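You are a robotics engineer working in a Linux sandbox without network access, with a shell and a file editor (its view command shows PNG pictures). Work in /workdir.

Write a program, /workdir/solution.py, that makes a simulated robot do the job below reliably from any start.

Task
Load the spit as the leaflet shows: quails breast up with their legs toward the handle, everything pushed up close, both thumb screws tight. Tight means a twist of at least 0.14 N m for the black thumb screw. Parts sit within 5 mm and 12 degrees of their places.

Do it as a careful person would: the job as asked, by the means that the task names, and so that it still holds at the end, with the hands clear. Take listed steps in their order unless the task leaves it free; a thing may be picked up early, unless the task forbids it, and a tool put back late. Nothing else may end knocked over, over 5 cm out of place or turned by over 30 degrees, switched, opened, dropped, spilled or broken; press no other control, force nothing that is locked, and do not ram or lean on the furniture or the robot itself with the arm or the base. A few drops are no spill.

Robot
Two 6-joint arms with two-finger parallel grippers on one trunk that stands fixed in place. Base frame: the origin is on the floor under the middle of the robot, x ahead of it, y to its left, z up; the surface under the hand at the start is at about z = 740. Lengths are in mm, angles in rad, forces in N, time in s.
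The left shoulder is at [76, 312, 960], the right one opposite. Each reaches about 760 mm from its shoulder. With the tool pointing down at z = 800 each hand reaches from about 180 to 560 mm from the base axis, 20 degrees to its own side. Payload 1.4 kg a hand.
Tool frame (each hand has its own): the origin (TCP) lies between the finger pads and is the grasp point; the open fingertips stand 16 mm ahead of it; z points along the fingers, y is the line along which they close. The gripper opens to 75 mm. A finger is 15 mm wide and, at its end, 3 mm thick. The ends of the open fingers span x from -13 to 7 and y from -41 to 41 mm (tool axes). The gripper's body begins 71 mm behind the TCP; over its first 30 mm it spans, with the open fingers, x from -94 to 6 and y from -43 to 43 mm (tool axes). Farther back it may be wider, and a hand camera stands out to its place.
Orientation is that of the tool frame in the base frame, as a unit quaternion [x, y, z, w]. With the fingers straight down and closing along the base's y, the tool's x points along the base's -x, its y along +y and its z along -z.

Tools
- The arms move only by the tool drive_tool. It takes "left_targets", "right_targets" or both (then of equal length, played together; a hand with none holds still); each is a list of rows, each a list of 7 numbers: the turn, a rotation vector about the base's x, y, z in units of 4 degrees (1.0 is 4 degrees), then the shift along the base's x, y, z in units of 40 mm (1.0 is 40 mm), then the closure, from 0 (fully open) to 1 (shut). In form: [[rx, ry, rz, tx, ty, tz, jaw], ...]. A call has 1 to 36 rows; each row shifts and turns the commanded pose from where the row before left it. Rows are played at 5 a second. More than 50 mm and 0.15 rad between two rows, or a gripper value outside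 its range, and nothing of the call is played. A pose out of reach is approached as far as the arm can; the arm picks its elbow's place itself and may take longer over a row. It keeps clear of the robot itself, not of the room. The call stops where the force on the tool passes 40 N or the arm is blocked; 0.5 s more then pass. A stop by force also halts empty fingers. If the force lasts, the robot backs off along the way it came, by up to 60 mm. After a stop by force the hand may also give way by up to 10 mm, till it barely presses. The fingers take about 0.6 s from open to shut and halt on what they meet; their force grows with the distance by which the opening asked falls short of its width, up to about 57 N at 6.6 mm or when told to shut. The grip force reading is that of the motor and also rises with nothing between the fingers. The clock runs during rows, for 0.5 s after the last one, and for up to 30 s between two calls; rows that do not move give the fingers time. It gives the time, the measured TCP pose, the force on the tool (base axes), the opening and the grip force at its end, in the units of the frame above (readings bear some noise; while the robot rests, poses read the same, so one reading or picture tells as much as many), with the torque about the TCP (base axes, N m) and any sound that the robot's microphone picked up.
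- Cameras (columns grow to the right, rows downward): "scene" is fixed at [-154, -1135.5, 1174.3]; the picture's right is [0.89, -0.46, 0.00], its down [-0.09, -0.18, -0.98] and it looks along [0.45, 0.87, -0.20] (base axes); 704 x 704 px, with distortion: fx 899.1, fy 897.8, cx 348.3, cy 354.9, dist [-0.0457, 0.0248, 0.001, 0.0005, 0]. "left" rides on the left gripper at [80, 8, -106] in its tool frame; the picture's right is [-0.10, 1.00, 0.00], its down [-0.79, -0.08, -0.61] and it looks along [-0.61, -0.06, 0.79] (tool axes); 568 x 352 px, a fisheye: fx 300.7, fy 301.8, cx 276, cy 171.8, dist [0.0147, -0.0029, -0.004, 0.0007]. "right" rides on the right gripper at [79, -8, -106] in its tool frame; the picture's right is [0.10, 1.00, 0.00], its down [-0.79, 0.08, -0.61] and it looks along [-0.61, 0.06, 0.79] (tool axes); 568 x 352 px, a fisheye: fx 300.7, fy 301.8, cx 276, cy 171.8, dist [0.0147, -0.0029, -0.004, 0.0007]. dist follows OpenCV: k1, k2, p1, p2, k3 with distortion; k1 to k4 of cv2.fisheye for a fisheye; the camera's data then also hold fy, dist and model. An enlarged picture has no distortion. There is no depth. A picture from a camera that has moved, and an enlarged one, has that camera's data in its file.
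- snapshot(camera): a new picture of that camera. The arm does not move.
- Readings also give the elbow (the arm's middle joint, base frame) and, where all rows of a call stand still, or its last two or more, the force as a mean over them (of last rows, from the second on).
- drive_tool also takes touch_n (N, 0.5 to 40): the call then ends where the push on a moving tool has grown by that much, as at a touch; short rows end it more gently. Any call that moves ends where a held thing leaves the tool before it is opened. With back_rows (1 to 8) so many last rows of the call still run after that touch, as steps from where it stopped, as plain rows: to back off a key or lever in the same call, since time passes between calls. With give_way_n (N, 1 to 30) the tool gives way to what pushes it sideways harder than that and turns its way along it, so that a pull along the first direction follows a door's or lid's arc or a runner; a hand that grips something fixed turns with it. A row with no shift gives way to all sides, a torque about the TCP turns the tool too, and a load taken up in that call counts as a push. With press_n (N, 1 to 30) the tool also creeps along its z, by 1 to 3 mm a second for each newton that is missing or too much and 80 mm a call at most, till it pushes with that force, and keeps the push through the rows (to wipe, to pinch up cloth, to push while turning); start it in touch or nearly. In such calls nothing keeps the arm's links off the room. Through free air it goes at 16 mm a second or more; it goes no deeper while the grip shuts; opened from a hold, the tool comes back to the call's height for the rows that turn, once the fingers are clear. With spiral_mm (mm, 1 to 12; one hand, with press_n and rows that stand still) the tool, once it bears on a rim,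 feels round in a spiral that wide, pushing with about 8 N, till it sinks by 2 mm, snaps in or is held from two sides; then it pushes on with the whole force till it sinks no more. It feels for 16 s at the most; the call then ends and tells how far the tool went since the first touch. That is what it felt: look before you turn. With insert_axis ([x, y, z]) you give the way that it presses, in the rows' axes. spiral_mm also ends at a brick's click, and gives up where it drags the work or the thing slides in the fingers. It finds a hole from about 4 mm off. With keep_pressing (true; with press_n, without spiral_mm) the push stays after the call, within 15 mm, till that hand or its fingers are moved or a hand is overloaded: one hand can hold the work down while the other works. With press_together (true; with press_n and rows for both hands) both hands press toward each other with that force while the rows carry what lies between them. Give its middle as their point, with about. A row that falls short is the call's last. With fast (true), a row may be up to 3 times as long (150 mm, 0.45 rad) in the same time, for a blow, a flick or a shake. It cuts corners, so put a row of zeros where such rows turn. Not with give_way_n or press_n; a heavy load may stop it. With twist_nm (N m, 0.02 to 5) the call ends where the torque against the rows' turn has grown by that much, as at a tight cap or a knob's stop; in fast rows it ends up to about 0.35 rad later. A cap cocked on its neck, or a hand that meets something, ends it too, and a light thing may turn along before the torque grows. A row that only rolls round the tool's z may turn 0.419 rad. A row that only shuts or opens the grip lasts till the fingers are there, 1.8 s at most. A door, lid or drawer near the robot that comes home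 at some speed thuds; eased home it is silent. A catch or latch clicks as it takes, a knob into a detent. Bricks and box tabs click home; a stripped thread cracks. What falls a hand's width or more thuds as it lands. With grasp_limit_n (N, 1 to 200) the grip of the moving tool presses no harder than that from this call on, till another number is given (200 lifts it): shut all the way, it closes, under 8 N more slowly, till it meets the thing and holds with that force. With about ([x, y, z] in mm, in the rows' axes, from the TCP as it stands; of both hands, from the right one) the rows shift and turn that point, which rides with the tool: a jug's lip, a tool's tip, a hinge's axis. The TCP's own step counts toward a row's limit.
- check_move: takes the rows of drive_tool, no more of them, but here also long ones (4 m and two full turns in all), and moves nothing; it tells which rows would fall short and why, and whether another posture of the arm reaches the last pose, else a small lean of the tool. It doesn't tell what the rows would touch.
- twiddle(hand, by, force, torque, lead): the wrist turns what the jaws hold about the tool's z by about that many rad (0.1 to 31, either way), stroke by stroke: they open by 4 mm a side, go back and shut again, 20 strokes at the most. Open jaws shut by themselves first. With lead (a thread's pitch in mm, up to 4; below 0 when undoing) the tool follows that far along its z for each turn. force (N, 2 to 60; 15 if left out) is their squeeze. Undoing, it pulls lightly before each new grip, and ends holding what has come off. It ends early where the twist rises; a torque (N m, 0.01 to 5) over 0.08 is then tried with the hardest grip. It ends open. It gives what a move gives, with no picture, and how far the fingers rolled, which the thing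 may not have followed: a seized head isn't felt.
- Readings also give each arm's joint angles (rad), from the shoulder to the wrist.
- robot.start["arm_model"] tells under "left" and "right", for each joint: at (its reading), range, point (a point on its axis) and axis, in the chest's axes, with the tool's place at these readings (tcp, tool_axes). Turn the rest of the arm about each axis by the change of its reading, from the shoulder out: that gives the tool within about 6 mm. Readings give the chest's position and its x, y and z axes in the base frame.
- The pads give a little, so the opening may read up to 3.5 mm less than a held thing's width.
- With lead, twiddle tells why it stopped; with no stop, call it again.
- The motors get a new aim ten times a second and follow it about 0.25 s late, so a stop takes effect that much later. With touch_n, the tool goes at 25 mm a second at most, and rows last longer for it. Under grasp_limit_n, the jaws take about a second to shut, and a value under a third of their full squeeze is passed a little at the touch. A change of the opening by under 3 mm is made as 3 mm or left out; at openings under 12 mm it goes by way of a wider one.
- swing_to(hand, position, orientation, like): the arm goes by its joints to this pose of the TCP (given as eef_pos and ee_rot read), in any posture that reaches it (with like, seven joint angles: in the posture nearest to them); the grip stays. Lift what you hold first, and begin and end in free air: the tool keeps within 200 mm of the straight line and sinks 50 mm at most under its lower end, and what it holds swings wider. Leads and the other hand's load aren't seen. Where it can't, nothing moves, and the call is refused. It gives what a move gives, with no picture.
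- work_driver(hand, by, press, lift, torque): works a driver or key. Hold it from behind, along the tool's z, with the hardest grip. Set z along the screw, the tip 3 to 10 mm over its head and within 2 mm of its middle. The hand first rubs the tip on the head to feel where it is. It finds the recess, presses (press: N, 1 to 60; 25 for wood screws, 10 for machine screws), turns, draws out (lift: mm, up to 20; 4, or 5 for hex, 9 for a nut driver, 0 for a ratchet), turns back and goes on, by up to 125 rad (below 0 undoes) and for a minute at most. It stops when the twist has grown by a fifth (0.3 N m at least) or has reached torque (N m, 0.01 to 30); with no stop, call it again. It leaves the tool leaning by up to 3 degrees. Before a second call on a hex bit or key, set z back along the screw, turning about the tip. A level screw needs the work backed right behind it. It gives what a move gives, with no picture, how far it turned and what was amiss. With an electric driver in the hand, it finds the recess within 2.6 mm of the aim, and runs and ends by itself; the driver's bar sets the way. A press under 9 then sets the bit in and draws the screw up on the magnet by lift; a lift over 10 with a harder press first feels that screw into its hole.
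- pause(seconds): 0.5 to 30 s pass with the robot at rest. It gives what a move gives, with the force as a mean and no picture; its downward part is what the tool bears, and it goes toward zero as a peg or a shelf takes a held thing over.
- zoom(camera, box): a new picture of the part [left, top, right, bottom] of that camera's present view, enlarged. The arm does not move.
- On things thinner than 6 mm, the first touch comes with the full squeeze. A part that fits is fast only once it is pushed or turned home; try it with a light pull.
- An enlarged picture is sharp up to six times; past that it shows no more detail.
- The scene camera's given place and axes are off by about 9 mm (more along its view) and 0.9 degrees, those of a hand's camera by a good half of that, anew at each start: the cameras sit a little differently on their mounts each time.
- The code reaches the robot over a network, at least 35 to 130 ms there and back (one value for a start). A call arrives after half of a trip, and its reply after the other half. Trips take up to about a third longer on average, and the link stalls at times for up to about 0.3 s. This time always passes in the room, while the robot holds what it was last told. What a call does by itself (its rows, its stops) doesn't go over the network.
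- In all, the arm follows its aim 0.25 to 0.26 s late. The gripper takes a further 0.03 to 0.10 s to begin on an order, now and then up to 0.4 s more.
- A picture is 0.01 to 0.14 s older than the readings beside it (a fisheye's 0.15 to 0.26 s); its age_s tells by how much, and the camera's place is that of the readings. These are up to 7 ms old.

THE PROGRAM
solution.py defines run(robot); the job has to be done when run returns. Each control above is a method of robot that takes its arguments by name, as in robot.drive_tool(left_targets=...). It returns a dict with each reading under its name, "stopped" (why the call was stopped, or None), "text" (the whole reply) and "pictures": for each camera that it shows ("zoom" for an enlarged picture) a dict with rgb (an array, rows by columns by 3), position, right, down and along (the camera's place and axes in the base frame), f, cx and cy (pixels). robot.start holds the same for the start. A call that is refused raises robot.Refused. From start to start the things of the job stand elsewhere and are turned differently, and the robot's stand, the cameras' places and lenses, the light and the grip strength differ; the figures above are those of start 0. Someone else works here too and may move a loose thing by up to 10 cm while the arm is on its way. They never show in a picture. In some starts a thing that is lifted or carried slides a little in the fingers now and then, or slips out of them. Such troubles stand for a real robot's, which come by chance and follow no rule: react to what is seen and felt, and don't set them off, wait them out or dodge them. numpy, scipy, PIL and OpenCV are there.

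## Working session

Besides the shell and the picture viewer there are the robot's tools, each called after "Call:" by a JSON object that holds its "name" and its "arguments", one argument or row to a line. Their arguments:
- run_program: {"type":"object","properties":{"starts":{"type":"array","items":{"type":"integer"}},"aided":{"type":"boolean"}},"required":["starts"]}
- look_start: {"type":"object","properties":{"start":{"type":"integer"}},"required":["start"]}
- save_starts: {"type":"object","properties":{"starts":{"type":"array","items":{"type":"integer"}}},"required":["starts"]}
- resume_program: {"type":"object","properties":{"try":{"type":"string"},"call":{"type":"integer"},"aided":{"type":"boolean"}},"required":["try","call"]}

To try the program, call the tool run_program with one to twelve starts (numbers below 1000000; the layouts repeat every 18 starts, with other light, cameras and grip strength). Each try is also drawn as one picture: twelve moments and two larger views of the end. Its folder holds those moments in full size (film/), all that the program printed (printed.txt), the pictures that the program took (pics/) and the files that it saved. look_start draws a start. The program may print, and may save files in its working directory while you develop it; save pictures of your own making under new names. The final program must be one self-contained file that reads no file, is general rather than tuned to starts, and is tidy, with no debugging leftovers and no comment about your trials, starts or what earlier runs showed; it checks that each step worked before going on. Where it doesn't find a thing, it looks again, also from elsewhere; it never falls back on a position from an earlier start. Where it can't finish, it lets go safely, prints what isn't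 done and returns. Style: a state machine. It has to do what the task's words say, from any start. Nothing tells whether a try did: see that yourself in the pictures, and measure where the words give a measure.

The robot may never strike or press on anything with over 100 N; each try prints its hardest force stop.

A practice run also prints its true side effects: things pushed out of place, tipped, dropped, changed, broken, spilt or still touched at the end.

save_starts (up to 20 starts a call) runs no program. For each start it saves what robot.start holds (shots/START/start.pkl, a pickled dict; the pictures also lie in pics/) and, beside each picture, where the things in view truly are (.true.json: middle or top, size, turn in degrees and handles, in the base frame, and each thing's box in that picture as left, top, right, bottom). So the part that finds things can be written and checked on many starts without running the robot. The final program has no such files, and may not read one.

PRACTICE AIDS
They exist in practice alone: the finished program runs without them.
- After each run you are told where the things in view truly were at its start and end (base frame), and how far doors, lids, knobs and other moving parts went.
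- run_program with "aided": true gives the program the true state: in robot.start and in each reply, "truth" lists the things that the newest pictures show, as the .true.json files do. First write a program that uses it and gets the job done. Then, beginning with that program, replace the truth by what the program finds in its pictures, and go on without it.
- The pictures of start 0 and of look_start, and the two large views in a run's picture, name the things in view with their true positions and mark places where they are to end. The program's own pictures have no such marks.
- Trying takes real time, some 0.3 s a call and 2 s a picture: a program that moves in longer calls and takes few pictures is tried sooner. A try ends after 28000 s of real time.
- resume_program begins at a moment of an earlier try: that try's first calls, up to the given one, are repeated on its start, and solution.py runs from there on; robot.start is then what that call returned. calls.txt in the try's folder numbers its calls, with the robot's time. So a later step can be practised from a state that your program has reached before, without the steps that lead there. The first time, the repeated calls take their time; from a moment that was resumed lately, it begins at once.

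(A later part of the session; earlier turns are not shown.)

Call:
{"name": "run_program", "arguments": {
  "starts": [7,1,8,6],
  "aided": true
}}

```text
start 7: the program crashed; ended at 67 s after 54 calls; force stops 0; side effects: none; picture: runs/006_start7/film.png
truly, at the start (base frame, mm): brass spit bearing middle [317.0, 133.0, 755.0], turned 93.0 degrees; end fork middle [437.0, 362.0, 756.0], turned -148.0 degrees; raw quail middle [431.0, -86.0, 771.0], turned -98.0 degrees; double fork middle [468.0, 145.0, 751.0], turned 27.0 degrees; raw quail middle [403.0, -209.0, 771.0], turned -107.0 degrees; double fork middle [480.0, 255.0, 751.0], turned 45.0 degrees; raw quail middle [377.0, -332.0, 771.0], turned -99.0 degrees; end fork middle [381.0, 249.0, 756.0], turned 104.0 degrees; wooden spit handle middle [598.0, -269.0, 753.0], turned -108.0 degrees; black thumb screw middle [432.0, 607.0, 753.0], turned -170.0 degrees; black thumb screw middle [464.0, 458.0, 753.0], turned 104.0 degrees; thumb screw holder middle [340.0, 415.0, 749.0], turned -90.0 degrees; steel quail tray middle [404.0, -208.0, 747.0], turned -102.0 degrees
truly, at the end (base frame, mm): brass spit bearing middle [317.0, 133.0, 755.0], turned 93.0 degrees; end fork middle [437.0, 362.0, 756.0], turned -148.0 degrees; raw quail middle [431.0, -86.0, 771.0], turned -98.0 degrees; double fork middle [468.0, 145.0, 751.0], turned 27.0 degrees; raw quail middle [403.0, -209.0, 771.0], turned -107.0 degrees; double fork middle [480.0, 255.0, 751.0], turned 45.0 degrees; raw quail middle [377.0, -332.0, 771.0], turned -99.0 degrees; end fork middle [381.0, 249.0, 756.0], turned 104.0 degrees; wooden spit handle middle [598.0, -269.0, 753.0], turned -108.0 degrees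; black thumb screw middle [432.0, 607.0, 753.0], turned -170.0 degrees; black thumb screw middle [464.0, 458.0, 753.0], turned 104.0 degrees; thumb screw holder middle [340.0, 415.0, 749.0], turned -90.0 degrees; steel quail tray middle [404.0, -208.0, 747.0], turned -102.0 degrees; leaflet middle [759.0, 68.0, 873.0], turned -76.0 degrees
8.325458288192749 [0.04 0.1  0.05] [0.26 0.17 0.24] [ 7 22  0  3 23 18 66 18 19 25 74 68 20 15 14  5 22 22 67 59 69 73 28 25 52 17]
[-0.96  0.68  0.74  0.15 -2.69  1.79 -0.2   0.17  0.03] [ 1.08 -0.69  7.88 -0.38]
[-0.22  0.6   0.08  0.27 -1.47 -1.15 -0.27 -0.09 -0.18] [ 1.69 -4.03 -1.17 -0.24]
brass spit bearing [4.86 0.94 0.66 0.92] None [ 7.77 23.   20.   21.   18.   13.  ] [ -9.75 -23.   -18.51 -18.8  -17.16 -13.  ]
Traceback (most recent call last):
  File "solution.py", line 587, in run
    done.add(t['name']); look(L,t['centre'],max(t['size'])*1.25,t['name'],3,minz=790)
                         ~~~~^^^^^^^^^^^^^^^^^^^^^^^^^^^^^^^^^^^^^^^^^^^^^^^^^^^^^^^^
  File "solution.py", line 582, in look
    z=a.zoom([u[0]-r,u[1]-r,u[0]+r,u[1]+r]); out['close'].append((name,P,vdump(z)))
  File "solution.py", line 285, in zoom
    return self._view(self.robot.zoom(camera=self.name, box=[float(v) for v in box])["pictures"]["zoom"])
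                      ~~~~~~~~~~~~~~~^^^^^^^^^^^^^^^^^^^^^^^^^^^^^^^^^^^^^^^^^^^^^^^
Refused: -2.548763325375461 is not a number from 0 to 352

start 1: the program crashed; ended at 130 s after 96 calls; force stops 0; side effects: none; picture: runs/006_start1/film.png
truly, at the start (base frame, mm): brass spit bearing middle [350.0, 442.0, 755.0], turned 164.0 degrees; end fork middle [316.0, 356.0, 756.0], turned 84.0 degrees; raw quail middle [355.0, -137.0, 771.0], turned -89.0 degrees; double fork middle [453.0, 172.0, 751.0], turned -38.0 degrees; raw quail middle [347.0, -263.0, 771.0], turned -98.0 degrees; double fork middle [385.0, 35.0, 751.0], turned 143.0 degrees; raw quail middle [340.0, -388.0, 771.0], turned -90.0 degrees; end fork middle [412.0, 361.0, 756.0], turned 145.0 degrees; wooden spit handle middle [591.0, -343.0, 753.0], turned 131.0 degrees; black thumb screw middle [276.0, 205.0, 757.0], turned -157.0 degrees; black thumb screw middle [255.0, -1.0, 749.0], turned -138.0 degrees; steel quail tray middle [347.0, -262.0, 747.0], turned -93.0 degrees; thumb screw holder middle [312.0, 189.0, 749.0], turned -98.0 degrees
truly, at the end (base frame, mm): brass spit bearing middle [350.0, 442.0, 755.0], turned 164.0 degrees; end fork middle [316.0, 356.0, 756.0], turned 84.0 degrees; raw quail middle [355.0, -137.0, 771.0], turned -89.0 degrees; double fork middle [453.0, 172.0, 751.0], turned -38.0 degrees; raw quail middle [347.0, -263.0, 771.0], turned -98.0 degrees; double fork middle [385.0, 35.0, 751.0], turned 143.0 degrees; raw quail middle [340.0, -388.0, 771.0], turned -90.0 degrees; end fork middle [412.0, 361.0, 756.0], turned 145.0 degrees; wooden spit handle middle [591.0, -343.0, 753.0], turned 131.0 degrees; black thumb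 screw middle [276.0, 205.0, 757.0], turned -157.0 degrees; black thumb screw middle [255.0, -1.0, 749.0], turned -138.0 degrees; thumb screw holder middle [312.0, 189.0, 749.0], turned -98.0 degrees; leaflet middle [779.0, 39.0, 873.0], turned -92.0 degrees; steel quail tray middle [347.0, -262.0, 747.0], turned -93.0 degrees
8.72335410118103 [0.04 0.12 0.05] [0.26 0.11 0.26] [  6  21   0   0  17  14  85  25   8  13 115  44  17  25  20  20  44  10  94  45  70  27  20   7  38  29]
[ 0.11  0.47  0.81  0.38 -0.03 -5.26 -0.1  -0.09  0.17] [-1.39  1.1  -1.13 -0.26]
[-0.73  0.66  0.66  1.09 -2.3  -2.92 -0.46 -0.18 -0.18] [-1.59  2.62  1.1  -0.23]
none brass spit bearing
end fork [6.68 1.18 1.52 1.39] None [12.05 23.   17.93 21.   17.91 15.12] [ -6.76 -22.52 -17.87 -24.13 -18.   -13.  ]
end fork [5.69 0.7  0.76 1.18] None [12.05 23.   17.22 17.05 17.91 11.55] [ -6.76 -23.62 -16.78 -22.52 -18.   -12.04]
end fork [2.43 1.52 2.99 0.66] None [12.05 18.64 13.51 18.39 17.91 11.84] [ -6.76 -22.81 -16.78 -20.91 -18.   -12.88]
none double fork
black thumb screw [0.53 1.62 2.12 0.76] None [11.32 18.07 14.02 20.57 18.14 13.68] [ -4.33 -25.22 -16.78 -17.82 -18.   -12.88]
black thumb screw [3.19 0.61 1.49 2.9 ] None [11.32 15.51 14.02 20.57 18.14 16.01] [ -4.86 -22.61 -13.49 -18.53 -18.    -9.91]
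black thumb screw [5.34 5.24 4.69 3.42] None [11.03 27.03 14.02 20.57 18.14 15.76] [ -4.86 -22.61 -13.49 -18.53 -16.9   -9.91]
stand [6.08 4.97 4.72 5.21] None [11.03 27.03 12.33 20.57 18.14 15.76] [ -4.86 -22.61 -13.49 -18.49 -16.9   -9.91]
Traceback (most recent call last):
  File "solution.py", line 588, in run
    look(L,[hold[0]+190,hold[1]-80,830],150,'stand',3,220)
    ~~~~^^^^^^^^^^^^^^^^^^^^^^^^^^^^^^^^^^^^^^^^^^^^^^^^^^
  File "solution.py", line 582, in look
    z=a.zoom([u[0]-r,u[1]-r,u[0]+r,u[1]+r]); out['close'].append((name,P,vdump(z)))
  File "solution.py", line 285, in zoom
    return self._view(self.robot.zoom(camera=self.name, box=[float(v) for v in box])["pictures"]["zoom"])
                      ~~~~~~~~~~~~~~~^^^^^^^^^^^^^^^^^^^^^^^^^^^^^^^^^^^^^^^^^^^^^^^
Refused: -30.486781974250775 is not a number from 0 to 352

start 8: the program crashed; ended at 153 s after 110 calls; force stops 0; side effects: none; picture: runs/006_start8/film.png
truly, at the start (base frame, mm): brass spit bearing middle [452.0, 221.0, 755.0], turned -68.0 degrees; end fork middle [330.0, 175.0, 756.0], turned -19.0 degrees; raw quail middle [350.0, -38.0, 771.0], turned -81.0 degrees; double fork middle [463.0, 439.0, 751.0], turned -178.0 degrees; raw quail middle [359.0, -164.0, 771.0], turned -90.0 degrees; double fork middle [534.0, 233.0, 751.0], turned -103.0 degrees; raw quail middle [369.0, -289.0, 771.0], turned -82.0 degrees; end fork middle [464.0, 106.0, 756.0], turned -149.0 degrees; wooden spit handle middle [518.0, -45.0, 753.0], turned 45.0 degrees; black thumb screw middle [392.0, 358.0, 753.0], turned -89.0 degrees; black thumb screw middle [425.0, 310.0, 753.0], turned 173.0 degrees; steel quail tray middle [359.0, -163.0, 747.0], turned -85.0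 degrees; thumb screw holder middle [340.0, 415.0, 749.0], turned -90.0 degrees
truly, at the end (base frame, mm): brass spit bearing middle [452.0, 221.0, 755.0], turned -68.0 degrees; end fork middle [330.0, 175.0, 756.0], turned -19.0 degrees; raw quail middle [350.0, -38.0, 771.0], turned -81.0 degrees; double fork middle [463.0, 439.0, 751.0], turned -178.0 degrees; raw quail middle [359.0, -164.0, 771.0], turned -90.0 degrees; double fork middle [534.0, 233.0, 751.0], turned -103.0 degrees; raw quail middle [369.0, -289.0, 771.0], turned -82.0 degrees; end fork middle [464.0, 106.0, 756.0], turned -149.0 degrees; wooden spit handle middle [518.0, -45.0, 753.0], turned 45.0 degrees; black thumb screw middle [392.0, 358.0, 753.0], turned -89.0 degrees; black thumb screw middle [425.0, 310.0, 753.0], turned 173.0 degrees; thumb screw holder middle [340.0, 415.0, 749.0], turned -90.0 degrees; leaflet middle [730.0, 11.0, 873.0], turned -78.0 degrees; steel quail tray middle [359.0, -163.0, 747.0], turned -85.0 degrees
9.118119955062866 [0.04 0.09 0.04] [0.33 0.16 0.42] [ 51  21   8   2  36  15  55  28  26  20  96  79  33  13   8   7  37  13  68  40 114  82  42  52  52  23]
[-1.4   1.02  0.09  3.27 -1.65  0.39 -0.82 -0.08 -0.08] [ 0.21  0.27  8.82 -0.33]
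[ 0.33  0.52  0.04  1.37 -0.55  0.82 -0.33  0.09  0.25] [-3.75  3.88  4.7  -0.37]
brass spit bearing [5.15 3.   1.85 2.61] None [11.31 23.   18.42 21.   15.61 13.  ] [ -5.32 -23.   -18.58 -23.79 -18.   -13.  ]
brass spit bearing [2.84 0.74 1.   0.21] None [11.31 23.   17.66 21.   15.61 13.  ] [ -5.32 -23.   -18.58 -26.9  -18.   -13.  ]
brass spit bearing [1.54 0.58 0.54 1.2 ] None [ 6.77 23.   15.71 21.78 15.61 13.  ] [ -5.32 -22.89 -18.58 -23.35 -18.   -13.  ]
end fork [4.09 3.08 1.71 1.23] None [ 8.1  25.84 15.71 26.87 15.61 17.66] [ -4.77 -22.89 -23.16   5.46 -18.    -8.57]
end fork [13.27  9.89  4.29  1.57] None [ 8.1  21.58 12.88 26.87 17.36 17.66] [ -4.77 -22.9  -20.59 -27.25 -18.   -11.14]
end fork [1.01 1.34 1.17 0.9 ] None [ 9.31 18.97 12.88 26.87 15.89 17.66] [ -0.69 -23.93 -20.59 -24.11 -18.   -11.14]
none double fork
black thumb screw [6.29 5.83 6.17 6.51] None [ 9.31 18.97 12.88 35.59 15.89 17.66] [ -0.69 -23.93 -23.25 -24.11 -18.   -11.14]
black thumb screw [6.34 6.22 2.52 4.45] None [ 9.31 18.97 40.45 24.62 15.89 17.66] [ -0.69 -30.52 -23.25 -42.58 -18.   -11.14]
black thumb screw [ 7.11  5.13 11.32  4.04] None [ 9.31 18.97 25.91 26.3  15.89 17.66] [ -1.79 -33.43 -27.12 -40.9  -18.   -15.42]
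Traceback (most recent call last):
  File "solution.py", line 588, in run
    look(L,[hold[0]+190,hold[1]-80,830],150,'stand',3,220)
    ~~~~^^^^^^^^^^^^^^^^^^^^^^^^^^^^^^^^^^^^^^^^^^^^^^^^^^
  File "solution.py", line 582, in look
    z=a.zoom([u[0]-r,u[1]-r,u[0]+r,u[1]+r]); out['close'].append((name,P,vdump(z)))
  File "solution.py", line 285, in zoom
    return self._view(self.robot.zoom(camera=self.name, box=[float(v) for v in box])["pictures"]["zoom"])
                      ~~~~~~~~~~~~~~~^^^^^^^^^^^^^^^^^^^^^^^^^^^^^^^^^^^^^^^^^^^^^^^
Refused: -3.040331170302821 is not a number from 0 to 352

start 6: the program crashed; ended at 119 s after 87 calls; force stops 0; side effects: none; picture: runs/006_start6/film.png
truly, at the start (base frame, mm): brass spit bearing middle [408.0, 223.0, 755.0], turned 90.0 degrees; end fork middle [564.0, 405.0, 756.0], turned 86.0 degrees; raw quail middle [299.0, -89.0, 771.0], turned -83.0 degrees; double fork middle [468.0, -19.0, 751.0], turned -84.0 degrees; raw quail middle [305.0, -215.0, 771.0], turned -92.0 degrees; double fork middle [321.0, 102.0, 751.0], turned 150.0 degrees; raw quail middle [313.0, -340.0, 771.0], turned -84.0 degrees; end fork middle [330.0, 250.0, 756.0], turned 172.0 degrees; wooden spit handle middle [430.0, -166.0, 753.0], turned 81.0 degrees; black thumb screw middle [466.0, 73.0, 749.0], turned -4.0 degrees; black thumb screw middle [391.0, 414.0, 753.0], turned -47.0 degrees; steel quail tray middle [306.0, -214.0, 747.0], turned -87.0 degrees; thumb screw holder middle [290.0, 365.0, 749.0], turned -90.0 degrees; leaflet middle [663.0, -35.0, 873.0], turned -102.0 degrees
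truly, at the end (base frame, mm): brass spit bearing middle [408.0, 223.0, 755.0], turned 90.0 degrees; end fork middle [564.0, 405.0, 756.0], turned 86.0 degrees; raw quail middle [299.0, -89.0, 771.0], turned -83.0 degrees; double fork middle [468.0, -19.0, 751.0], turned -84.0 degrees; raw quail middle [305.0, -215.0, 771.0], turned -92.0 degrees; double fork middle [321.0, 102.0, 751.0], turned 150.0 degrees; raw quail middle [313.0, -340.0, 771.0], turned -84.0 degrees; end fork middle [330.0, 250.0, 756.0], turned 172.0 degrees; wooden spit handle middle [430.0, -166.0, 753.0], turned 81.0 degrees; black thumb screw middle [466.0, 73.0, 749.0], turned -4.0 degrees; black thumb screw middle [391.0, 414.0, 753.0], turned -47.0 degrees; thumb screw holder middle [290.0, 365.0, 749.0], turned -90.0 degrees; steel quail tray middle [306.0, -214.0, 747.0], turned -87.0 degrees; leaflet middle [663.0, -35.0, 873.0], turned -102.0 degrees
10.526369333267212 [0.05 0.18 0.07] [0.24 0.29 0.27] [ 77  75   7   5  46  23  76  57  16  25 114  71  25  24  35  19  25  21  77  70 128  91  93  55 111  69]
[ 0.72  0.77  0.37 -2.96  1.64 -2.6   0.19  0.17  0.06] [ 3.53 -2.93 -1.84 -0.38]
[-0.56  0.86  0.24 -2.29 -1.42  1.43 -0.49  0.21  0.09] [ 2.93 -0.95  6.03 -0.34]
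brass spit bearing [8.47 1.27 0.93 5.01] None [10.   23.   14.99 21.   18.   13.  ] [-10.   -23.   -19.61 -21.2  -18.   -13.  ]
brass spit bearing [5.22 0.68 0.29 0.29] None [10.6  23.   15.11 21.   17.68 13.  ] [-10.   -24.7  -19.61 -20.32 -18.   -13.  ]
brass spit bearing [6.84 2.56 0.62 1.17] None [10.6  23.   14.02 21.   17.68 13.  ] [-11.12 -29.89 -19.61 -19.45 -18.   -13.  ]
none double fork
end fork [4.18 1.71 0.46 0.46] None [10.65 23.   14.02 23.4  17.68 13.  ] [ -7.99 -30.65 -19.61 -16.03 -18.   -10.97]
end fork [5.07 2.05 2.23 1.49] None [ 8.11 15.95 14.75 23.4  17.85 13.  ] [ -9.84 -28.31 -15.35 -22.37 -17.13 -10.97]
end fork [4.54 1.38 1.93 2.02] None [ 8.74 15.95 14.75 27.21 17.85 13.  ] [ -9.84 -29.04 -15.35 -22.37 -17.13 -10.97]
none black thumb screw
Traceback (most recent call last):
  File "solution.py", line 588, in run
    look(L,[hold[0]+190,hold[1]-80,830],150,'stand',3,220)
    ~~~~^^^^^^^^^^^^^^^^^^^^^^^^^^^^^^^^^^^^^^^^^^^^^^^^^^
  File "solution.py", line 582, in look
    z=a.zoom([u[0]-r,u[1]-r,u[0]+r,u[1]+r]); out['close'].append((name,P,vdump(z)))
  File "solution.py", line 285, in zoom
    return self._view(self.robot.zoom(camera=self.name, box=[float(v) for v in box])["pictures"]["zoom"])
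                      ~~~~~~~~~~~~~~~^^^^^^^^^^^^^^^^^^^^^^^^^^^^^^^^^^^^^^^^^^^^^^^
Refused: -2.631954237279402 is not a number from 0 to 352
```

```bash
cd /workdir && ls && cat build.sh && wc -l src/* && cat src/a_base.py
```

```text
__pycache__
boxcam.py
build.sh
exp1.py
geo.py
kin.py
lib.py
mont.py
pics
runs
sfm.py
shots
show_truth.py
solution.py
src
start0
t1.py
t2.py
t3.py
t4.py
t5.py
t6.py
t7.py
t8.py
v
#!/bin/bash
# lib.py = the library so far; solution.py = library + optional experiment file
cd /workdir; cat src/[a-z]_*.py > lib.py; cat lib.py $1 > solution.py; python3 -m py_compile solution.py
  155 src/a_base.py
  244 src/b_robot.py
  144 src/c_calib.py
  543 total
"""Loads a quail spit with a two-armed robot, as the leaflet shows."""
import itertools

import cv2
import numpy as np
from scipy.linalg import block_diag
from scipy.spatial.transform import Rotation

# ---------------------------------------------------------------------------
# Geometry helpers (mm, rad; poses are 4 x 4 matrices)
# ---------------------------------------------------------------------------
EX, EY, EZ = np.eye(3)
deg = np.radians


def turn(vector):
    return cv2.Rodrigues(np.asarray(vector, float))[0]


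def turn_vector(matrix):
    return Rotation.from_matrix(matrix).as_rotvec()


def pose(rotation=None, position=(0, 0, 0)):
    T = np.eye(4)
    if rotation is not None:
        T[:3, :3] = rotation
    T[:3, 3] = position
    return T


def inverse(T):
    return pose(T[:3, :3].T, -T[:3, :3].T @ T[:3, 3])


def apply(T, points):
    return np.asarray(points, float) @ T[:3, :3].T + T[:3, 3]


def shifted(T, shift):
    return pose(T[:3, :3], T[:3, 3] + shift)


def turned(T, vector, about):
    """T turned by a rotation vector about a point, both in the base frame."""
    R = turn(vector)
    return pose(R @ T[:3, :3], about + R @ (T[:3, 3] - about))


def difference(A, B):
    """Rotation vector and shift that lead from pose B to pose A."""
    return np.r_[turn_vector(A[:3, :3] @ B[:3, :3].T), A[:3, 3] - B[:3, 3]]


def between(A, B, share):
    d = difference(B, A) * share
    return pose(turn(d[:3]) @ A[:3, :3], A[:3, 3] + d[3:])


def unit(v):
    v = np.asarray(v, float)
    return v / np.maximum(np.linalg.norm(v, axis=-1, keepdims=True), 1e-12)


def norm(v):
    return np.linalg.norm(v, axis=-1)


def skew(v):
    return np.cross(np.eye(3), v[..., None, :])


def axes_from(y, z):
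    """Rotation with the given z axis and its y axis as near as can be to y."""
    z = unit(z)
    x = unit(np.cross(y, z))
    return np.c_[x, np.cross(z, x), z]


class Trouble(Exception):
    """A step did not work out."""


# ---------------------------------------------------------------------------
# Arm kinematics (side: +1 left, -1 right)
# ---------------------------------------------------------------------------
JOINT_LOW = np.array([-2.583, -1.536, 0.035, -1.536, 0.035, -2.059])
JOINT_HIGH = np.array([3.019, 2.059, 3.054, 1.536, 3.107, 2.059])
UPPER_ARM, FOREARM, ELBOW_BEND, WRIST_LINK = 264.0, 252.24, 0.2402, 74.1
WRIST_TO_TCP = np.array([44.0, 0.0, 166.3])


def shoulder(side):
    return np.array([60.0, 300.0 * side, 960.0])


def chain(q, side):
    """Tool pose, and a point on each joint's axis with that axis."""
    out = np.array([np.cos(q[0]), -side * np.sin(q[0]), 0.0])
    across = np.array([-out[1], out[0], 0.0])

    def link(angle):
        return out * np.sin(angle) + EZ * np.cos(angle)

    pitch = q[1] + q[2] + q[3]
    p0 = shoulder(side)
    p1 = p0 + 20 * out
    p2 = p1 + UPPER_ARM * link(q[1])
    p3 = p2 + FOREARM * link(q[1] + q[2] - ELBOW_BEND)
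    p4 = p3 + WRIST_LINK * link(pitch)
    swing = link(pitch - np.pi / 2)
    R = np.array([-swing, across, link(pitch)]).T
    R = turn(swing * side * (q[4] - np.pi / 2)) @ R @ turn(-side * q[5] * EZ)
    axes = np.array([-side * EZ, across, across, across, side * swing, -side * R[:, 2]])
    return pose(R, p4 + R @ WRIST_TO_TCP), np.array([p0, p1, p2, p3, p4, p4]), axes


def forward(q, side):
    return chain(q, side)[0]


def jacobian(q, side):
    """Rows: turn (rad) and shift (mm) of the tool for each joint."""
    T, points, axes = chain(q, side)
    return np.r_[axes.T, np.cross(axes, T[:3, 3] - points).T]


def solve_joints(T, side):
    """Joint angles for a tool pose, or None beyond the arm's length."""
    R = T[:3, :3]
    wrist = T[:3, 3] - R @ WRIST_TO_TCP - shoulder(side)
    heading = np.arctan2(wrist[1], wrist[0])
    out = np.array([np.cos(heading), np.sin(heading), 0.0])
    z = R[:, 2]
    pitch = np.arctan2(z @ out, z[2]) % (2 * np.pi)
    swing = EZ * np.sin(pitch) - out * np.cos(pitch)
    u = wrist @ out - 20 - WRIST_LINK * np.sin(pitch)
    v = wrist[2] - WRIST_LINK * np.cos(pitch)
    c = (u * u + v * v - UPPER_ARM ** 2 - FOREARM ** 2) / (2 * UPPER_ARM * FOREARM)
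    if abs(c) > 1:
        return None
    elbow = np.arccos(c)
    lean = np.arctan2(u, v) - np.arctan2(FOREARM * np.sin(elbow), UPPER_ARM + FOREARM * c)
    sideways = np.clip(z[1] * out[0] - z[0] * out[1], -1, 1)
    return np.array([-side * heading, lean, elbow + ELBOW_BEND, pitch - lean - elbow - ELBOW_BEND,
                     np.pi / 2 + side * np.arcsin(sideways),
                     -side * np.arctan2(swing @ R[:, 1], -swing @ R[:, 0])])


def wrist_load(q, side):
    """Gravity's torque (N m) on the wrist joints; the joints give a little under it."""
    T, points, axes = chain(q, side)
    moments = np.cross(points[4] + 65 * T[:3, 2] - points, -9.3e-3 * EZ)
    return (axes * moments).sum(1) * [0, 0, 0, 1, 1, 0]
```

```bash
cd /workdir && cat src/b_robot.py
```

```text
# ---------------------------------------------------------------------------
# Cameras
# ---------------------------------------------------------------------------
class View:
    """A picture with the calibrated pose of its camera."""

    def __init__(self, picture, T):
        self.rgb = picture["rgb"]
        self.T = T
        self.focal = np.array([picture["f"], picture.get("fy", picture["f"])], float)
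        self.centre = np.array([picture["cx"], picture["cy"]], float)
        self.dist = picture["dist"] if picture.get("model") == "fisheye" else None
        self.size = np.array(self.rgb.shape[1::-1])
        self.blind = np.zeros(self.rgb.shape[:2], bool)

    @property
    def eye(self):
        return self.T[:3, 3]

    def _fisheye(self, angle):
        return 1 + sum(k * angle ** (2 * i + 2) for i, k in enumerate(self.dist))

    def project(self, points):
        local = (np.asarray(points, float) - self.eye) @ self.T[:3, :3]
        if self.dist is None:
            scale = 1 / np.maximum(local[..., 2], 1e-3)
        else:
            radius = np.maximum(norm(local[..., :2]), 1e-9)
            angle = np.minimum(np.arctan2(radius, local[..., 2]), 1.5)
            scale = angle * self._fisheye(angle) / radius
        return local[..., :2] * scale[..., None] * self.focal + self.centre

    def local_rays(self, pixels):
        xy = (np.asarray(pixels, float) - self.centre) / self.focal
        if self.dist is None:
            return unit(np.concatenate([xy, np.ones_like(xy[..., :1])], -1))
        radius = angle = np.maximum(norm(xy), 1e-9)
        for _ in range(5):
            angle = radius / self._fisheye(angle)
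        return np.concatenate([xy * (np.sin(angle) / radius)[..., None], np.cos(angle)[..., None]], -1)

    def rays(self, pixels):
        return self.local_rays(pixels) @ self.T[:3, :3].T

    def on_level(self, pixels, z):
        rays = self.rays(pixels)
        return self.eye + rays * ((z - self.eye[2]) / np.minimum(rays[..., 2], -1e-3))[..., None]

    def shows(self, pixels, border=2):
        """Which pixels lie in the picture and are not hidden by the hand."""
        inside = ((pixels >= border) & (pixels < self.size - 1 - border)).all(-1)
        index = np.where(inside[..., None], np.rint(pixels), 0).astype(int)
        return inside & ~self.blind[index[..., 1], index[..., 0]]


def camera_pose(picture):
    axes = np.array([picture["right"], picture["down"], picture["along"]], float).T
    return pose(Rotation.from_matrix(axes).as_matrix(), picture["position"])


# ---------------------------------------------------------------------------
# Arms: soft joints with friction and backlash, driven through Cartesian rows
# ---------------------------------------------------------------------------
FRICTION_LAG = np.array([0.010, 0.023, 0.020, 0.021, 0.018, 0.013])
BACKLASH = deg([0.27, 0.06, 0.0, 0.06, 0.13, 0.15])
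STIFFNESS = np.array([70.0, 70.0, 70.0, 10.0, 10.0, 10.0])
WRIST_GIVE = deg(0.6)
FULL_OPENING = 75.0


class Arm:
    """One arm. Its poses and joint angles are the true ones, after calibration."""

    def __init__(self, robot, name, side):
        self.robot, self.name, self.side = robot, name, side
        self.motors = np.delete(robot.start["arm_model"][name]["at"], 2)
        self.command = forward(self.motors, side)
        self.aim = self.motors.copy()
        self.nominal_mount = inverse(self.command) @ camera_pose(robot.start["pictures"][name])
        self.calibration = np.zeros(13)
        self.play = np.zeros(6)
        self.lag = np.array([FRICTION_LAG, -FRICTION_LAG])
        self.opening = self.width = FULL_OPENING
        self.stopped = None

    # -- calibration: six joint offsets, the camera's mount, the amount of backlash
    def joints_for(self, motors, play, calibration):
        q = motors + calibration[:6] + play * (1 + calibration[12])
        return q + WRIST_GIVE * wrist_load(q, self.side)

    def mount_for(self, calibration):
        return self.nominal_mount @ pose(turn(calibration[6:9]), calibration[9:12])

    def motors_for(self, q):
        return q - self.calibration[:6] - WRIST_GIVE * wrist_load(q, self.side)

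    @property
    def q(self):
        return self.joints_for(self.motors, self.play, self.calibration)

    @property
    def tool(self):
        return forward(self.q, self.side)

    @property
    def mount(self):
        return self.mount_for(self.calibration)

    def reach(self, T, margin=0.07):
        """Joint angles for a tool pose, or None if a joint would be near its end."""
        q = solve_joints(T, self.side)
        if q is None or q[2] < ELBOW_BEND + 0.3:
            return None
        motors = q - self.calibration[:6]
        return q if min((motors - JOINT_LOW).min(), (JOINT_HIGH - motors).min()) > margin else None

    # -- readings
    def read(self, reply):
        motors = np.delete(reply[self.name + "_joint angles"], 2)
        self.play = np.clip(self.play - (motors - self.motors), -BACKLASH, BACKLASH)
        self.motors = motors
        self.width = reply[self.name + "_width"]
        self.stopped = reply["stopped"]

    def snapshot(self):
        return self._view(self.robot.snapshot(camera=self.name)["pictures"][self.name])

    def zoom(self, box):
        return self._view(self.robot.zoom(camera=self.name, box=[float(v) for v in box])["pictures"]["zoom"])

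    def _view(self, picture):
        return View(picture, self.tool @ self.mount)

    # -- rows
    def aims_along(self, path, loads=None):
        """Motor aims that make the joints follow a path in spite of their friction."""
        aims = []
        previous = self.q
        lead = np.clip(self.aim - self.motors, self.lag[1], self.lag[0])
        for i, q in enumerate(path):
            step = q - previous
            moves = np.abs(step) > 0.0012
            slack = np.sign(step) * BACKLASH * (1 + self.calibration[12])
            lead = np.where(moves, np.where(step > 0, self.lag[0], self.lag[1]) + slack, lead)
            previous = np.where(moves, q, previous)
            aim = self.motors_for(q) + lead
            if loads is not None:
                aim = aim + jacobian(q, self.side)[3:].T @ loads[i] / 1000 / STIFFNESS
            aims.append(aim)
        return aims

    def rows_to(self, aims, openings):
        """Rows of drive_tool that lead through the motor aims."""
        rows = []
        for aim, opening in zip(aims, openings):
            aim = np.clip(aim, JOINT_LOW + 0.01, JOINT_HIGH - 0.01)
            aim[2] = max(aim[2], ELBOW_BEND + 0.12)
            size = difference(forward(aim, self.side), self.command)
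            count = int(max(norm(size[:3]) / 0.135, norm(size[3:]) / 45)) + 1
            for share in np.arange(1, count + 1) / count:
                T = forward(self.aim + (aim - self.aim) * share, self.side)
                step = difference(T, self.command)
                closure = float(np.clip(1 - opening / FULL_OPENING, 0, 1))
                rows.append([*map(float, step[:3] / deg(4)), *map(float, step[3:] / 40), closure])
                self.command = T
            self.aim, self.opening = aim, opening
        return rows

    def learn_lag(self, before):
        """Notes how far each joint that has just moved stays behind its aim."""
        step = self.motors - before
        for j in np.flatnonzero(np.abs(step) > 0.003):
            way = 0 if step[j] > 0 else 1
            self.lag[way, j] += 0.6 * (self.aim[j] - self.motors[j] - self.lag[way, j])
        middle = self.lag.mean(0)
        half = np.clip((self.lag[0] - self.lag[1]) / 2, 0.5 * FRICTION_LAG, 1.6 * FRICTION_LAG)
        self.lag = np.array([middle + half, middle - half])

    # -- paths
    def joint_path(self, goal, speed=1.0, start=None):
        start = self.q if start is None else start
        marks = [forward(start + (goal - start) * s, self.side) for s in np.linspace(0, 1, 5)]
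        steps = np.array([difference(b, a) for a, b in zip(marks, marks[1:])])
        rows = max(norm(steps[:, :3]).sum() / 0.10, norm(steps[:, 3:]).sum() / 32, np.abs(goal - start).max() / 0.12)
        return [start + (goal - start) * s for s in eased(rows / speed)]

    def straight_path(self, goal, step=12.0, start=None):
        start = self.tool if start is None else start
        d = difference(goal, start)
        rows = max(norm(d[3:]) / step, norm(d[:3]) * 200 / step)
        path = [self.reach(between(start, goal, s), 0.02) for s in eased(rows)]
        if any(q is None for q in path):
            raise Trouble("a straight move leaves the reach of the %s arm" % self.name)
        return path

    # -- moves
    def follow(self, path, loads=None, opening=None, **options):
        opening = self.opening if opening is None else opening
        drive({self: self.rows_to(self.aims_along(path, loads), [opening] * len(path))}, **options)

    def settle(self, goal, tolerance=0.8, tries=4):
        """Works the tool onto a pose in free air; returns the distance that is left."""
        q = solve_joints(goal, self.side)
        for _ in range(tries):
            miss = difference(goal, self.tool)
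            if norm(miss[3:]) < tolerance and norm(miss[:3]) < 0.008 * tolerance:
                break
            before = self.motors
            self.follow([q])
            self.learn_lag(before)
        return norm(difference(goal, self.tool)[3:])

    def glide(self, goal, step=12.0, **options):
        self.follow(self.straight_path(goal, step), **options)

    def set_fingers(self, opening, **options):
        drive({self: self.rows_to([self.aim], [opening])}, **options)


def eased(rows):
    """Shares of a way, one for each row, that start and end gently."""
    count = int(np.ceil(rows)) + (2 if rows > 2 else 0)
    speed = np.minimum(1, np.minimum(np.arange(1, count + 1), np.arange(count, 0, -1) - 0.4) / 2.2)
    return np.cumsum(speed) / speed.sum() if count > 1 else np.ones(1)


def drive(rows_of, **options):
    """Plays rows for one arm or both."""
    count = max(map(len, rows_of.values()))
    padded = {arm: rows + [[0.0] * 6 + rows[-1][6:]] * (count - len(rows)) for arm, rows in rows_of.items()}
    robot = next(iter(rows_of)).robot
    for first in range(0, count, 36):
        reply = robot.drive_tool(**{arm.name + "_targets": rows[first:first + 36] for arm, rows in padded.items()},
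                                 **options)
        for arm in rows_of:
            arm.read(reply)
        if reply["stopped"]:
            for arm in rows_of:
                arm.aim = arm.motors.copy()
                arm.command = forward(arm.aim, arm.side)
            break
    return reply
```

```bash
cd /workdir && cat src/c_calib.py && cat exp1.py && cat mont.py
```

```text
# ---------------------------------------------------------------------------
# Self-calibration: bundle adjustment of the hand cameras' pictures
# ---------------------------------------------------------------------------
CALIBRATION_SPREAD = np.r_[deg([1.5, 1.0, 1.0, 3.0, 3.0, 3.0]), deg([0.5, 0.5, 0.5]), 4.0, 4.0, 9.0, 0.3]
POSE_SLACK = np.r_[deg([0.1, 0.1, 0.1]), 0.5, 0.5, 0.5]


def hand_in_picture(views):
    """Mask of the dark hand, which stays put while the rest of the picture changes."""
    brightest = np.percentile([view.rgb.max(2) for view in views], 80, axis=0)
    level = 0.62 * np.median(brightest[:100])
    return cv2.dilate((brightest < level).astype(np.uint8), np.ones((9, 9), np.uint8)) > 0


def feature_tracks(views):
    """Features matched over the views: for each sighting its view, its track and its ray."""
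    sift = cv2.SIFT_create(1200, contrastThreshold=0.012)
    rays, marks = [], []
    for view in views:
        keys, descriptors = sift.detectAndCompute(cv2.cvtColor(view.rgb, cv2.COLOR_RGB2GRAY),
                                                  (~view.blind).astype(np.uint8))
        rays.append(view.local_rays(np.array([key.pt for key in keys]) - 0.25))
        marks.append(np.sqrt(descriptors / descriptors.sum(1, keepdims=True)))
    parent = {}

    def root(key):
        while parent.setdefault(key, key) != key:
            key = parent[key]
        return key

    for i, j in itertools.combinations(range(len(views)), 2):
        likeness = marks[i] @ marks[j].T
        a, b = np.arange(len(likeness)), likeness.argmax(1)
        best, mutual = likeness[a, b], likeness.argmax(0)[b] == a
        likeness[a, b] = 0
        normals = unit(np.cross(rays[i] @ views[i].T[:3, :3].T, views[i].eye - views[j].eye))
        off_plane = np.abs((normals * (rays[j][b] @ views[j].T[:3, :3].T)).sum(1))
        keep = mutual & (1 - best < 0.64 * (1 - likeness.max(1))) & (off_plane < 0.22)
        a, b = a[keep], b[keep]
        if len(a) < 12:
            continue
        _, good = cv2.findEssentialMat(rays[i][a, :2] / rays[i][a, 2:], rays[j][b, :2] / rays[j][b, 2:],
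                                       np.eye(3), cv2.RANSAC, 0.999, 0.004)
        if good is not None and good.sum() >= 12:
            for x, y in zip(a[good.ravel() > 0], b[good.ravel() > 0]):
                parent[root((i, x))] = root((j, y))
    groups = {}
    for key in list(parent):
        groups.setdefault(root(key), []).append(key)
    tracks = [g for g in groups.values() if len(g) >= 3 and len({i for i, _ in g}) == len(g)]
    sightings = [(i, n, rays[i][k]) for n, track in enumerate(tracks) for i, k in track]
    if len(tracks) < 100:
        raise Trouble("too few features to calibrate the arms")
    return tuple(np.array(column) for column in zip(*sightings))


def summed(index, values, count):
    total = np.zeros((count,) + values.shape[1:])
    np.add.at(total, index, values)
    return total


def calibrate(arms, shots):
    """Fits the arms' calibration to shots (arm, motors, play, view) and corrects the views' poses."""
    views = [shot[3] for shot in shots]
    cam, track, rays = feature_tracks(views)
    cams, tracks, size = len(views), track.max() + 1, len(CALIBRATION_SPREAD)

    def predicted(shot, calibration):
        arm, motors, play, _ = shot
        return forward(arm.joints_for(motors, play, calibration), arm.side) @ arm.mount_for(calibration)

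    def sight_lines():
        T = np.array([view.T for view in views])[cam]
        return T[:, :3, 3], np.einsum("nij,nj->ni", T[:, :3, :3], rays)

    eyes, lines = sight_lines()
    across = np.eye(3) - lines[:, :, None] * lines[:, None, :]
    points = np.linalg.solve(summed(track, across, tracks) + 1e-9 * np.eye(3),
                             summed(track, across @ eyes[..., None], tracks))[..., 0]
    for scale in np.repeat([0.06, 0.02, 0.008, 0.003, 0.0015], 4):
        eyes, lines = sight_lines()
        distance = norm(points[track] - eyes)
        toward = (points[track] - eyes) / distance[:, None]
        error = (toward - lines)[..., None]
        weight = (1 / (0.7 * scale * (1 + (norm(error[..., 0]) / scale) ** 2)) ** 2)[:, None, None]
        by_point = (np.eye(3) - toward[:, :, None] * toward[:, None, :]) / distance[:, None, None]
        by_cam = np.concatenate([skew(lines), -by_point], 2)
        point_t, cam_t = weight * by_point.transpose(0, 2, 1), weight * by_cam.transpose(0, 2, 1)
        point_inverse = np.linalg.inv(summed(track, point_t @ by_point, tracks) + 1e-4 * np.eye(3))
        point_slope = summed(track, point_t @ error, tracks)
        mixed = np.zeros((tracks, cams, 6, 3))
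        mixed[track, cam] = cam_t @ by_point
        mixed = mixed.reshape(tracks, cams * 6, 3)
        reduced = mixed @ point_inverse
        cam_matrix = block_diag(*summed(cam, cam_t @ by_cam, cams)) - np.tensordot(reduced, mixed, ([0, 2], [0, 2]))
        cam_slope = summed(cam, cam_t @ error, cams).ravel() - (reduced @ point_slope).sum(0).ravel()

        tie = np.zeros((cams * 6, cams * 6 + size * len(arms)))
        tie[:, :cams * 6] = np.eye(cams * 6)
        gap = np.zeros(cams * 6)
        for i, shot in enumerate(shots):
            T = predicted(shot, shot[0].calibration)
            gap[6 * i:6 * i + 6] = difference(views[i].T, T)
            for k, nudge in enumerate(np.diag(CALIBRATION_SPREAD * 1e-3)):
                change = difference(predicted(shot, shot[0].calibration + nudge), T) / nudge[k]
                tie[6 * i:6 * i + 6, cams * 6 + size * arms.index(shot[0]) + k] = -change
        slack = np.tile(POSE_SLACK, cams)
        tie_weight = 1 / slack ** 2 / (1 + (gap / slack / 3) ** 2)
        prior = np.tile(CALIBRATION_SPREAD ** -2, len(arms))
        step = -np.linalg.solve(
            block_diag(cam_matrix, np.diag(prior)) + tie.T @ (tie_weight[:, None] * tie),
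            np.r_[cam_slope, prior * np.concatenate([arm.calibration for arm in arms])] + tie.T @ (tie_weight * gap))
        points -= (point_inverse @ (point_slope + (step[:cams * 6] @ mixed)[..., None]))[..., 0]
        for view, change in zip(views, step[:cams * 6].reshape(-1, 6)):
            view.T = pose(turn(change[:3]) @ view.T[:3, :3], view.eye + change[3:])
        for arm, change in zip(arms, step[cams * 6:].reshape(-1, size)):
            arm.calibration = arm.calibration + change
    return gap.reshape(-1, 6), np.bincount(cam[norm(error[..., 0]) < 0.004], minlength=cams)


SURVEY_JOINTS = np.array([
    (-0.8, 0.0, 2.1, 0.8, 1.1, 1.7), (-0.5, 0.6, 1.4, 0.9, 1.0, 1.6), (-0.2, 0.6, 1.4, 1.0, 1.0, 1.7),
    (-0.5, 0.6, 1.2, 1.4, 1.4, 1.7), (0.1, 0.8, 0.9, 1.2, 1.1, -0.5), (-0.4, 0.8, 0.9, 1.4, 1.7, -1.7),
    (-0.3, 0.4, 1.6, 0.7, 1.8, -1.8), (0.0, 0.6, 1.4, 1.0, 2.1, -1.7), (0.4, 0.5, 1.5, 0.8, 2.0, -1.4),
    (0.3, 0.6, 1.2, 1.4, 1.6, -1.6), (0.6, -0.1, 2.1, 1.0, 1.7, -1.4), (0.4, 0.7, 1.1, 1.4, 1.9, -0.3)])


def survey(arms):
    """Both hands look over the table from many postures; returns the shots."""
    shots = [(arm, arm.motors, arm.play, arm.snapshot()) for arm in arms]
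    for q in SURVEY_JOINTS:
        paths = {arm: arm.joint_path(q, 1.25) for arm in arms}
        drive({arm: arm.rows_to(arm.aims_along(path + path[-1:]), itertools.repeat(FULL_OPENING))
               for arm, path in paths.items()})
        shots += [(arm, arm.motors, arm.play, arm.snapshot()) for arm in arms]
    for arm in arms:
        views = [shot[3] for shot in shots if shot[0] is arm]
        blind = hand_in_picture(views)
        for view in views:
            view.blind = blind
    return shots

import pickle,time
np.set_printoptions(precision=2,suppress=True,linewidth=220)
def vdump(v): return dict(v.__dict__)
def run(robot):
    L,R=arms=[Arm(robot,'left',1),Arm(robot,'right',-1)]
    shots=survey(arms); t=time.time()
    gap,cnt=calibrate(arms,shots)
    print(time.time()-t,np.degrees(gap[:,:3].std(0)),gap[:,3:].std(0),cnt)
    for a in arms: print(np.degrees(a.calibration[:9]),a.calibration[9:])
    truth=robot.pause(seconds=.5)['truth']
    seen={(t['name'],tuple(t['centre'])):t for t in truth+robot.start['truth']}
    out=dict(survey=[(s[0].name,vdump(s[3])) for s in shots],cal={a.name:a.calibration for a in arms},truth=list(seen.values()),close=[])
    hold=[t for t in seen.values() if 'holder' in t['name']][0]['centre']
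    home=np.array([-.5,0,1.7,1.3,1.57,-.5])
    R.follow(R.joint_path(home))
    rng=np.random.default_rng(0)
    def look(a,P,size,name,n,dist=170,minz=800):
        P=np.array(P,float); C=[]
        for i in range(3000):
            Rm=turn([0,0,rng.uniform(-2.2,2.2)]); Rm=turn(np.r_[rng.uniform(-.8,.8,2),0])@Rm@np.diag([-1,1,-1.])
            ray=Rm@a.mount[:3,:3]@unit([0,-.25,1]); eye=P-ray*dist
            T=pose(Rm,eye-Rm@a.mount[:3,3]); q=a.reach(T,.12)
            if q is None or abs(q[0])>1.0: continue
            pts=apply(T,[[0,45,16],[0,-45,16],[100,0,-100],[-94,60,-71],[-94,-60,-71],[0,0,0],[-40,50,-35],[-40,-50,-35]])
            if pts[:,2].min()<minz: continue
            if ((np.abs(pts[:,0]-hold[0]-190)<70)&(pts[:,2]<905)).any() or (pts[:,0]>570).any(): continue
            C.append((ray,q))
        if not C: print('none',name); return
        ch=[min(C,key=lambda c:c[0][2])]
        while len(ch)<n: ch.append(min(C,key=lambda c:max(c[0]@k[0] for k in ch)))
        for ray,q in ch:
            up=a.reach(shifted(a.tool,[0,0,max(0,930-a.tool[2,3])])); 
            if up is not None: a.follow(a.joint_path(up))
            up=a.reach(shifted(forward(q,a.side),[0,0,max(0,930-forward(q,a.side)[2,3])]))
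            if up is not None: a.follow(a.joint_path(up))
            a.follow(a.joint_path(q)); T=forward(q,a.side); e=[norm(difference(T,a.tool)[3:])]
            for k in range(3): e.append(a.settle(T,.5,1))
            v=View(robot.start['pictures'][a.name],a.tool@a.mount); u=v.project(P); r=max(size/dist*300/2,47)
            z=a.zoom([u[0]-r,u[1]-r,u[0]+r,u[1]+r]); out['close'].append((name,P,vdump(z)))
            print(name,np.array(e),a.stopped,a.lag[0]*1000,a.lag[1]*1000)
    done=set()
    for t in seen.values():
        if t['name'] in done or 'tray' in t['name'] or 'leaf' in t['name'] or 'holder' in t['name'] or t['centre'][1]<0 or t['centre'][0]>475: continue
        done.add(t['name']); look(L,t['centre'],max(t['size'])*1.25,t['name'],3,minz=790)
    look(L,[hold[0]+190,hold[1]-80,830],150,'stand',3,220)
    L.follow(L.joint_path(home))
    for t in seen.values():
        if t['name'] in done or not('quail'==t['name'][-5:] or 'handle' in t['name']): continue
        done.add(t['name']); look(R,t['centre'],max(t['size'])*1.25,t['name'],4,200,minz=820)
    look(R,[hold[0]+190,hold[1]-500,830],100,'tip',3,190,minz=820)
    R.follow(R.joint_path(home))
    sc=robot.start['pictures']['scene']; P=np.array([400,-300,960.]); d=unit((P-sc['position'])*[1,1,0])
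    for y in (d,-d,np.cross(d,EZ),-np.cross(d,EZ)):
        T=pose(axes_from(y,-EZ),P); q=R.reach(T)
        if q is None: continue
        R.follow(R.joint_path(q)); R.settle(T)
        v=View(sc,camera_pose(sc)); u=v.project(P+[0,0,60]); r=sc['f']*140/norm(P-sc['position'])
        for op in (75,30):
            R.set_fingers(op)
            p=robot.zoom(camera='scene',box=[u[0]-r,u[1]-r,u[0]+r,u[1]+r])['pictures']['zoom']; out['close'].append(('hand',R.tool,vdump(View(p,camera_pose(p)))))
    pickle.dump(out,open('out.pkl','wb'))
import sys,cv2,numpy as np
def mont(files,cols,out,scale=1.0,label=True):
    ims=[cv2.imread(f) if isinstance(f,str) else f for f in files]
    ims=[cv2.resize(i,None,fx=scale,fy=scale,interpolation=cv2.INTER_AREA if scale<1 else cv2.INTER_CUBIC) for i in ims]
    h=max(i.shape[0] for i in ims);w=max(i.shape[1] for i in ims)
    rows=(len(ims)+cols-1)//cols
    M=np.zeros((rows*h,cols*w,3),np.uint8)
    for k,i in enumerate(ims):
        r,c=divmod(k,cols)
        M[r*h:r*h+i.shape[0],c*w:c*w+i.shape[1]]=i
        if label and isinstance(files[k],str):
            t='/'.join(files[k].split('/')[-3::2])
            cv2.putText(M,t,(c*w+4,r*h+14),0,0.45,(0,0,0),3);cv2.putText(M,t,(c*w+4,r*h+14),0,0.45,(0,255,255),1)
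    cv2.imwrite(out,M)
if __name__=='__main__':
    mont(sys.argv[4:],int(sys.argv[2]),sys.argv[1],float(sys.argv[3]))
```

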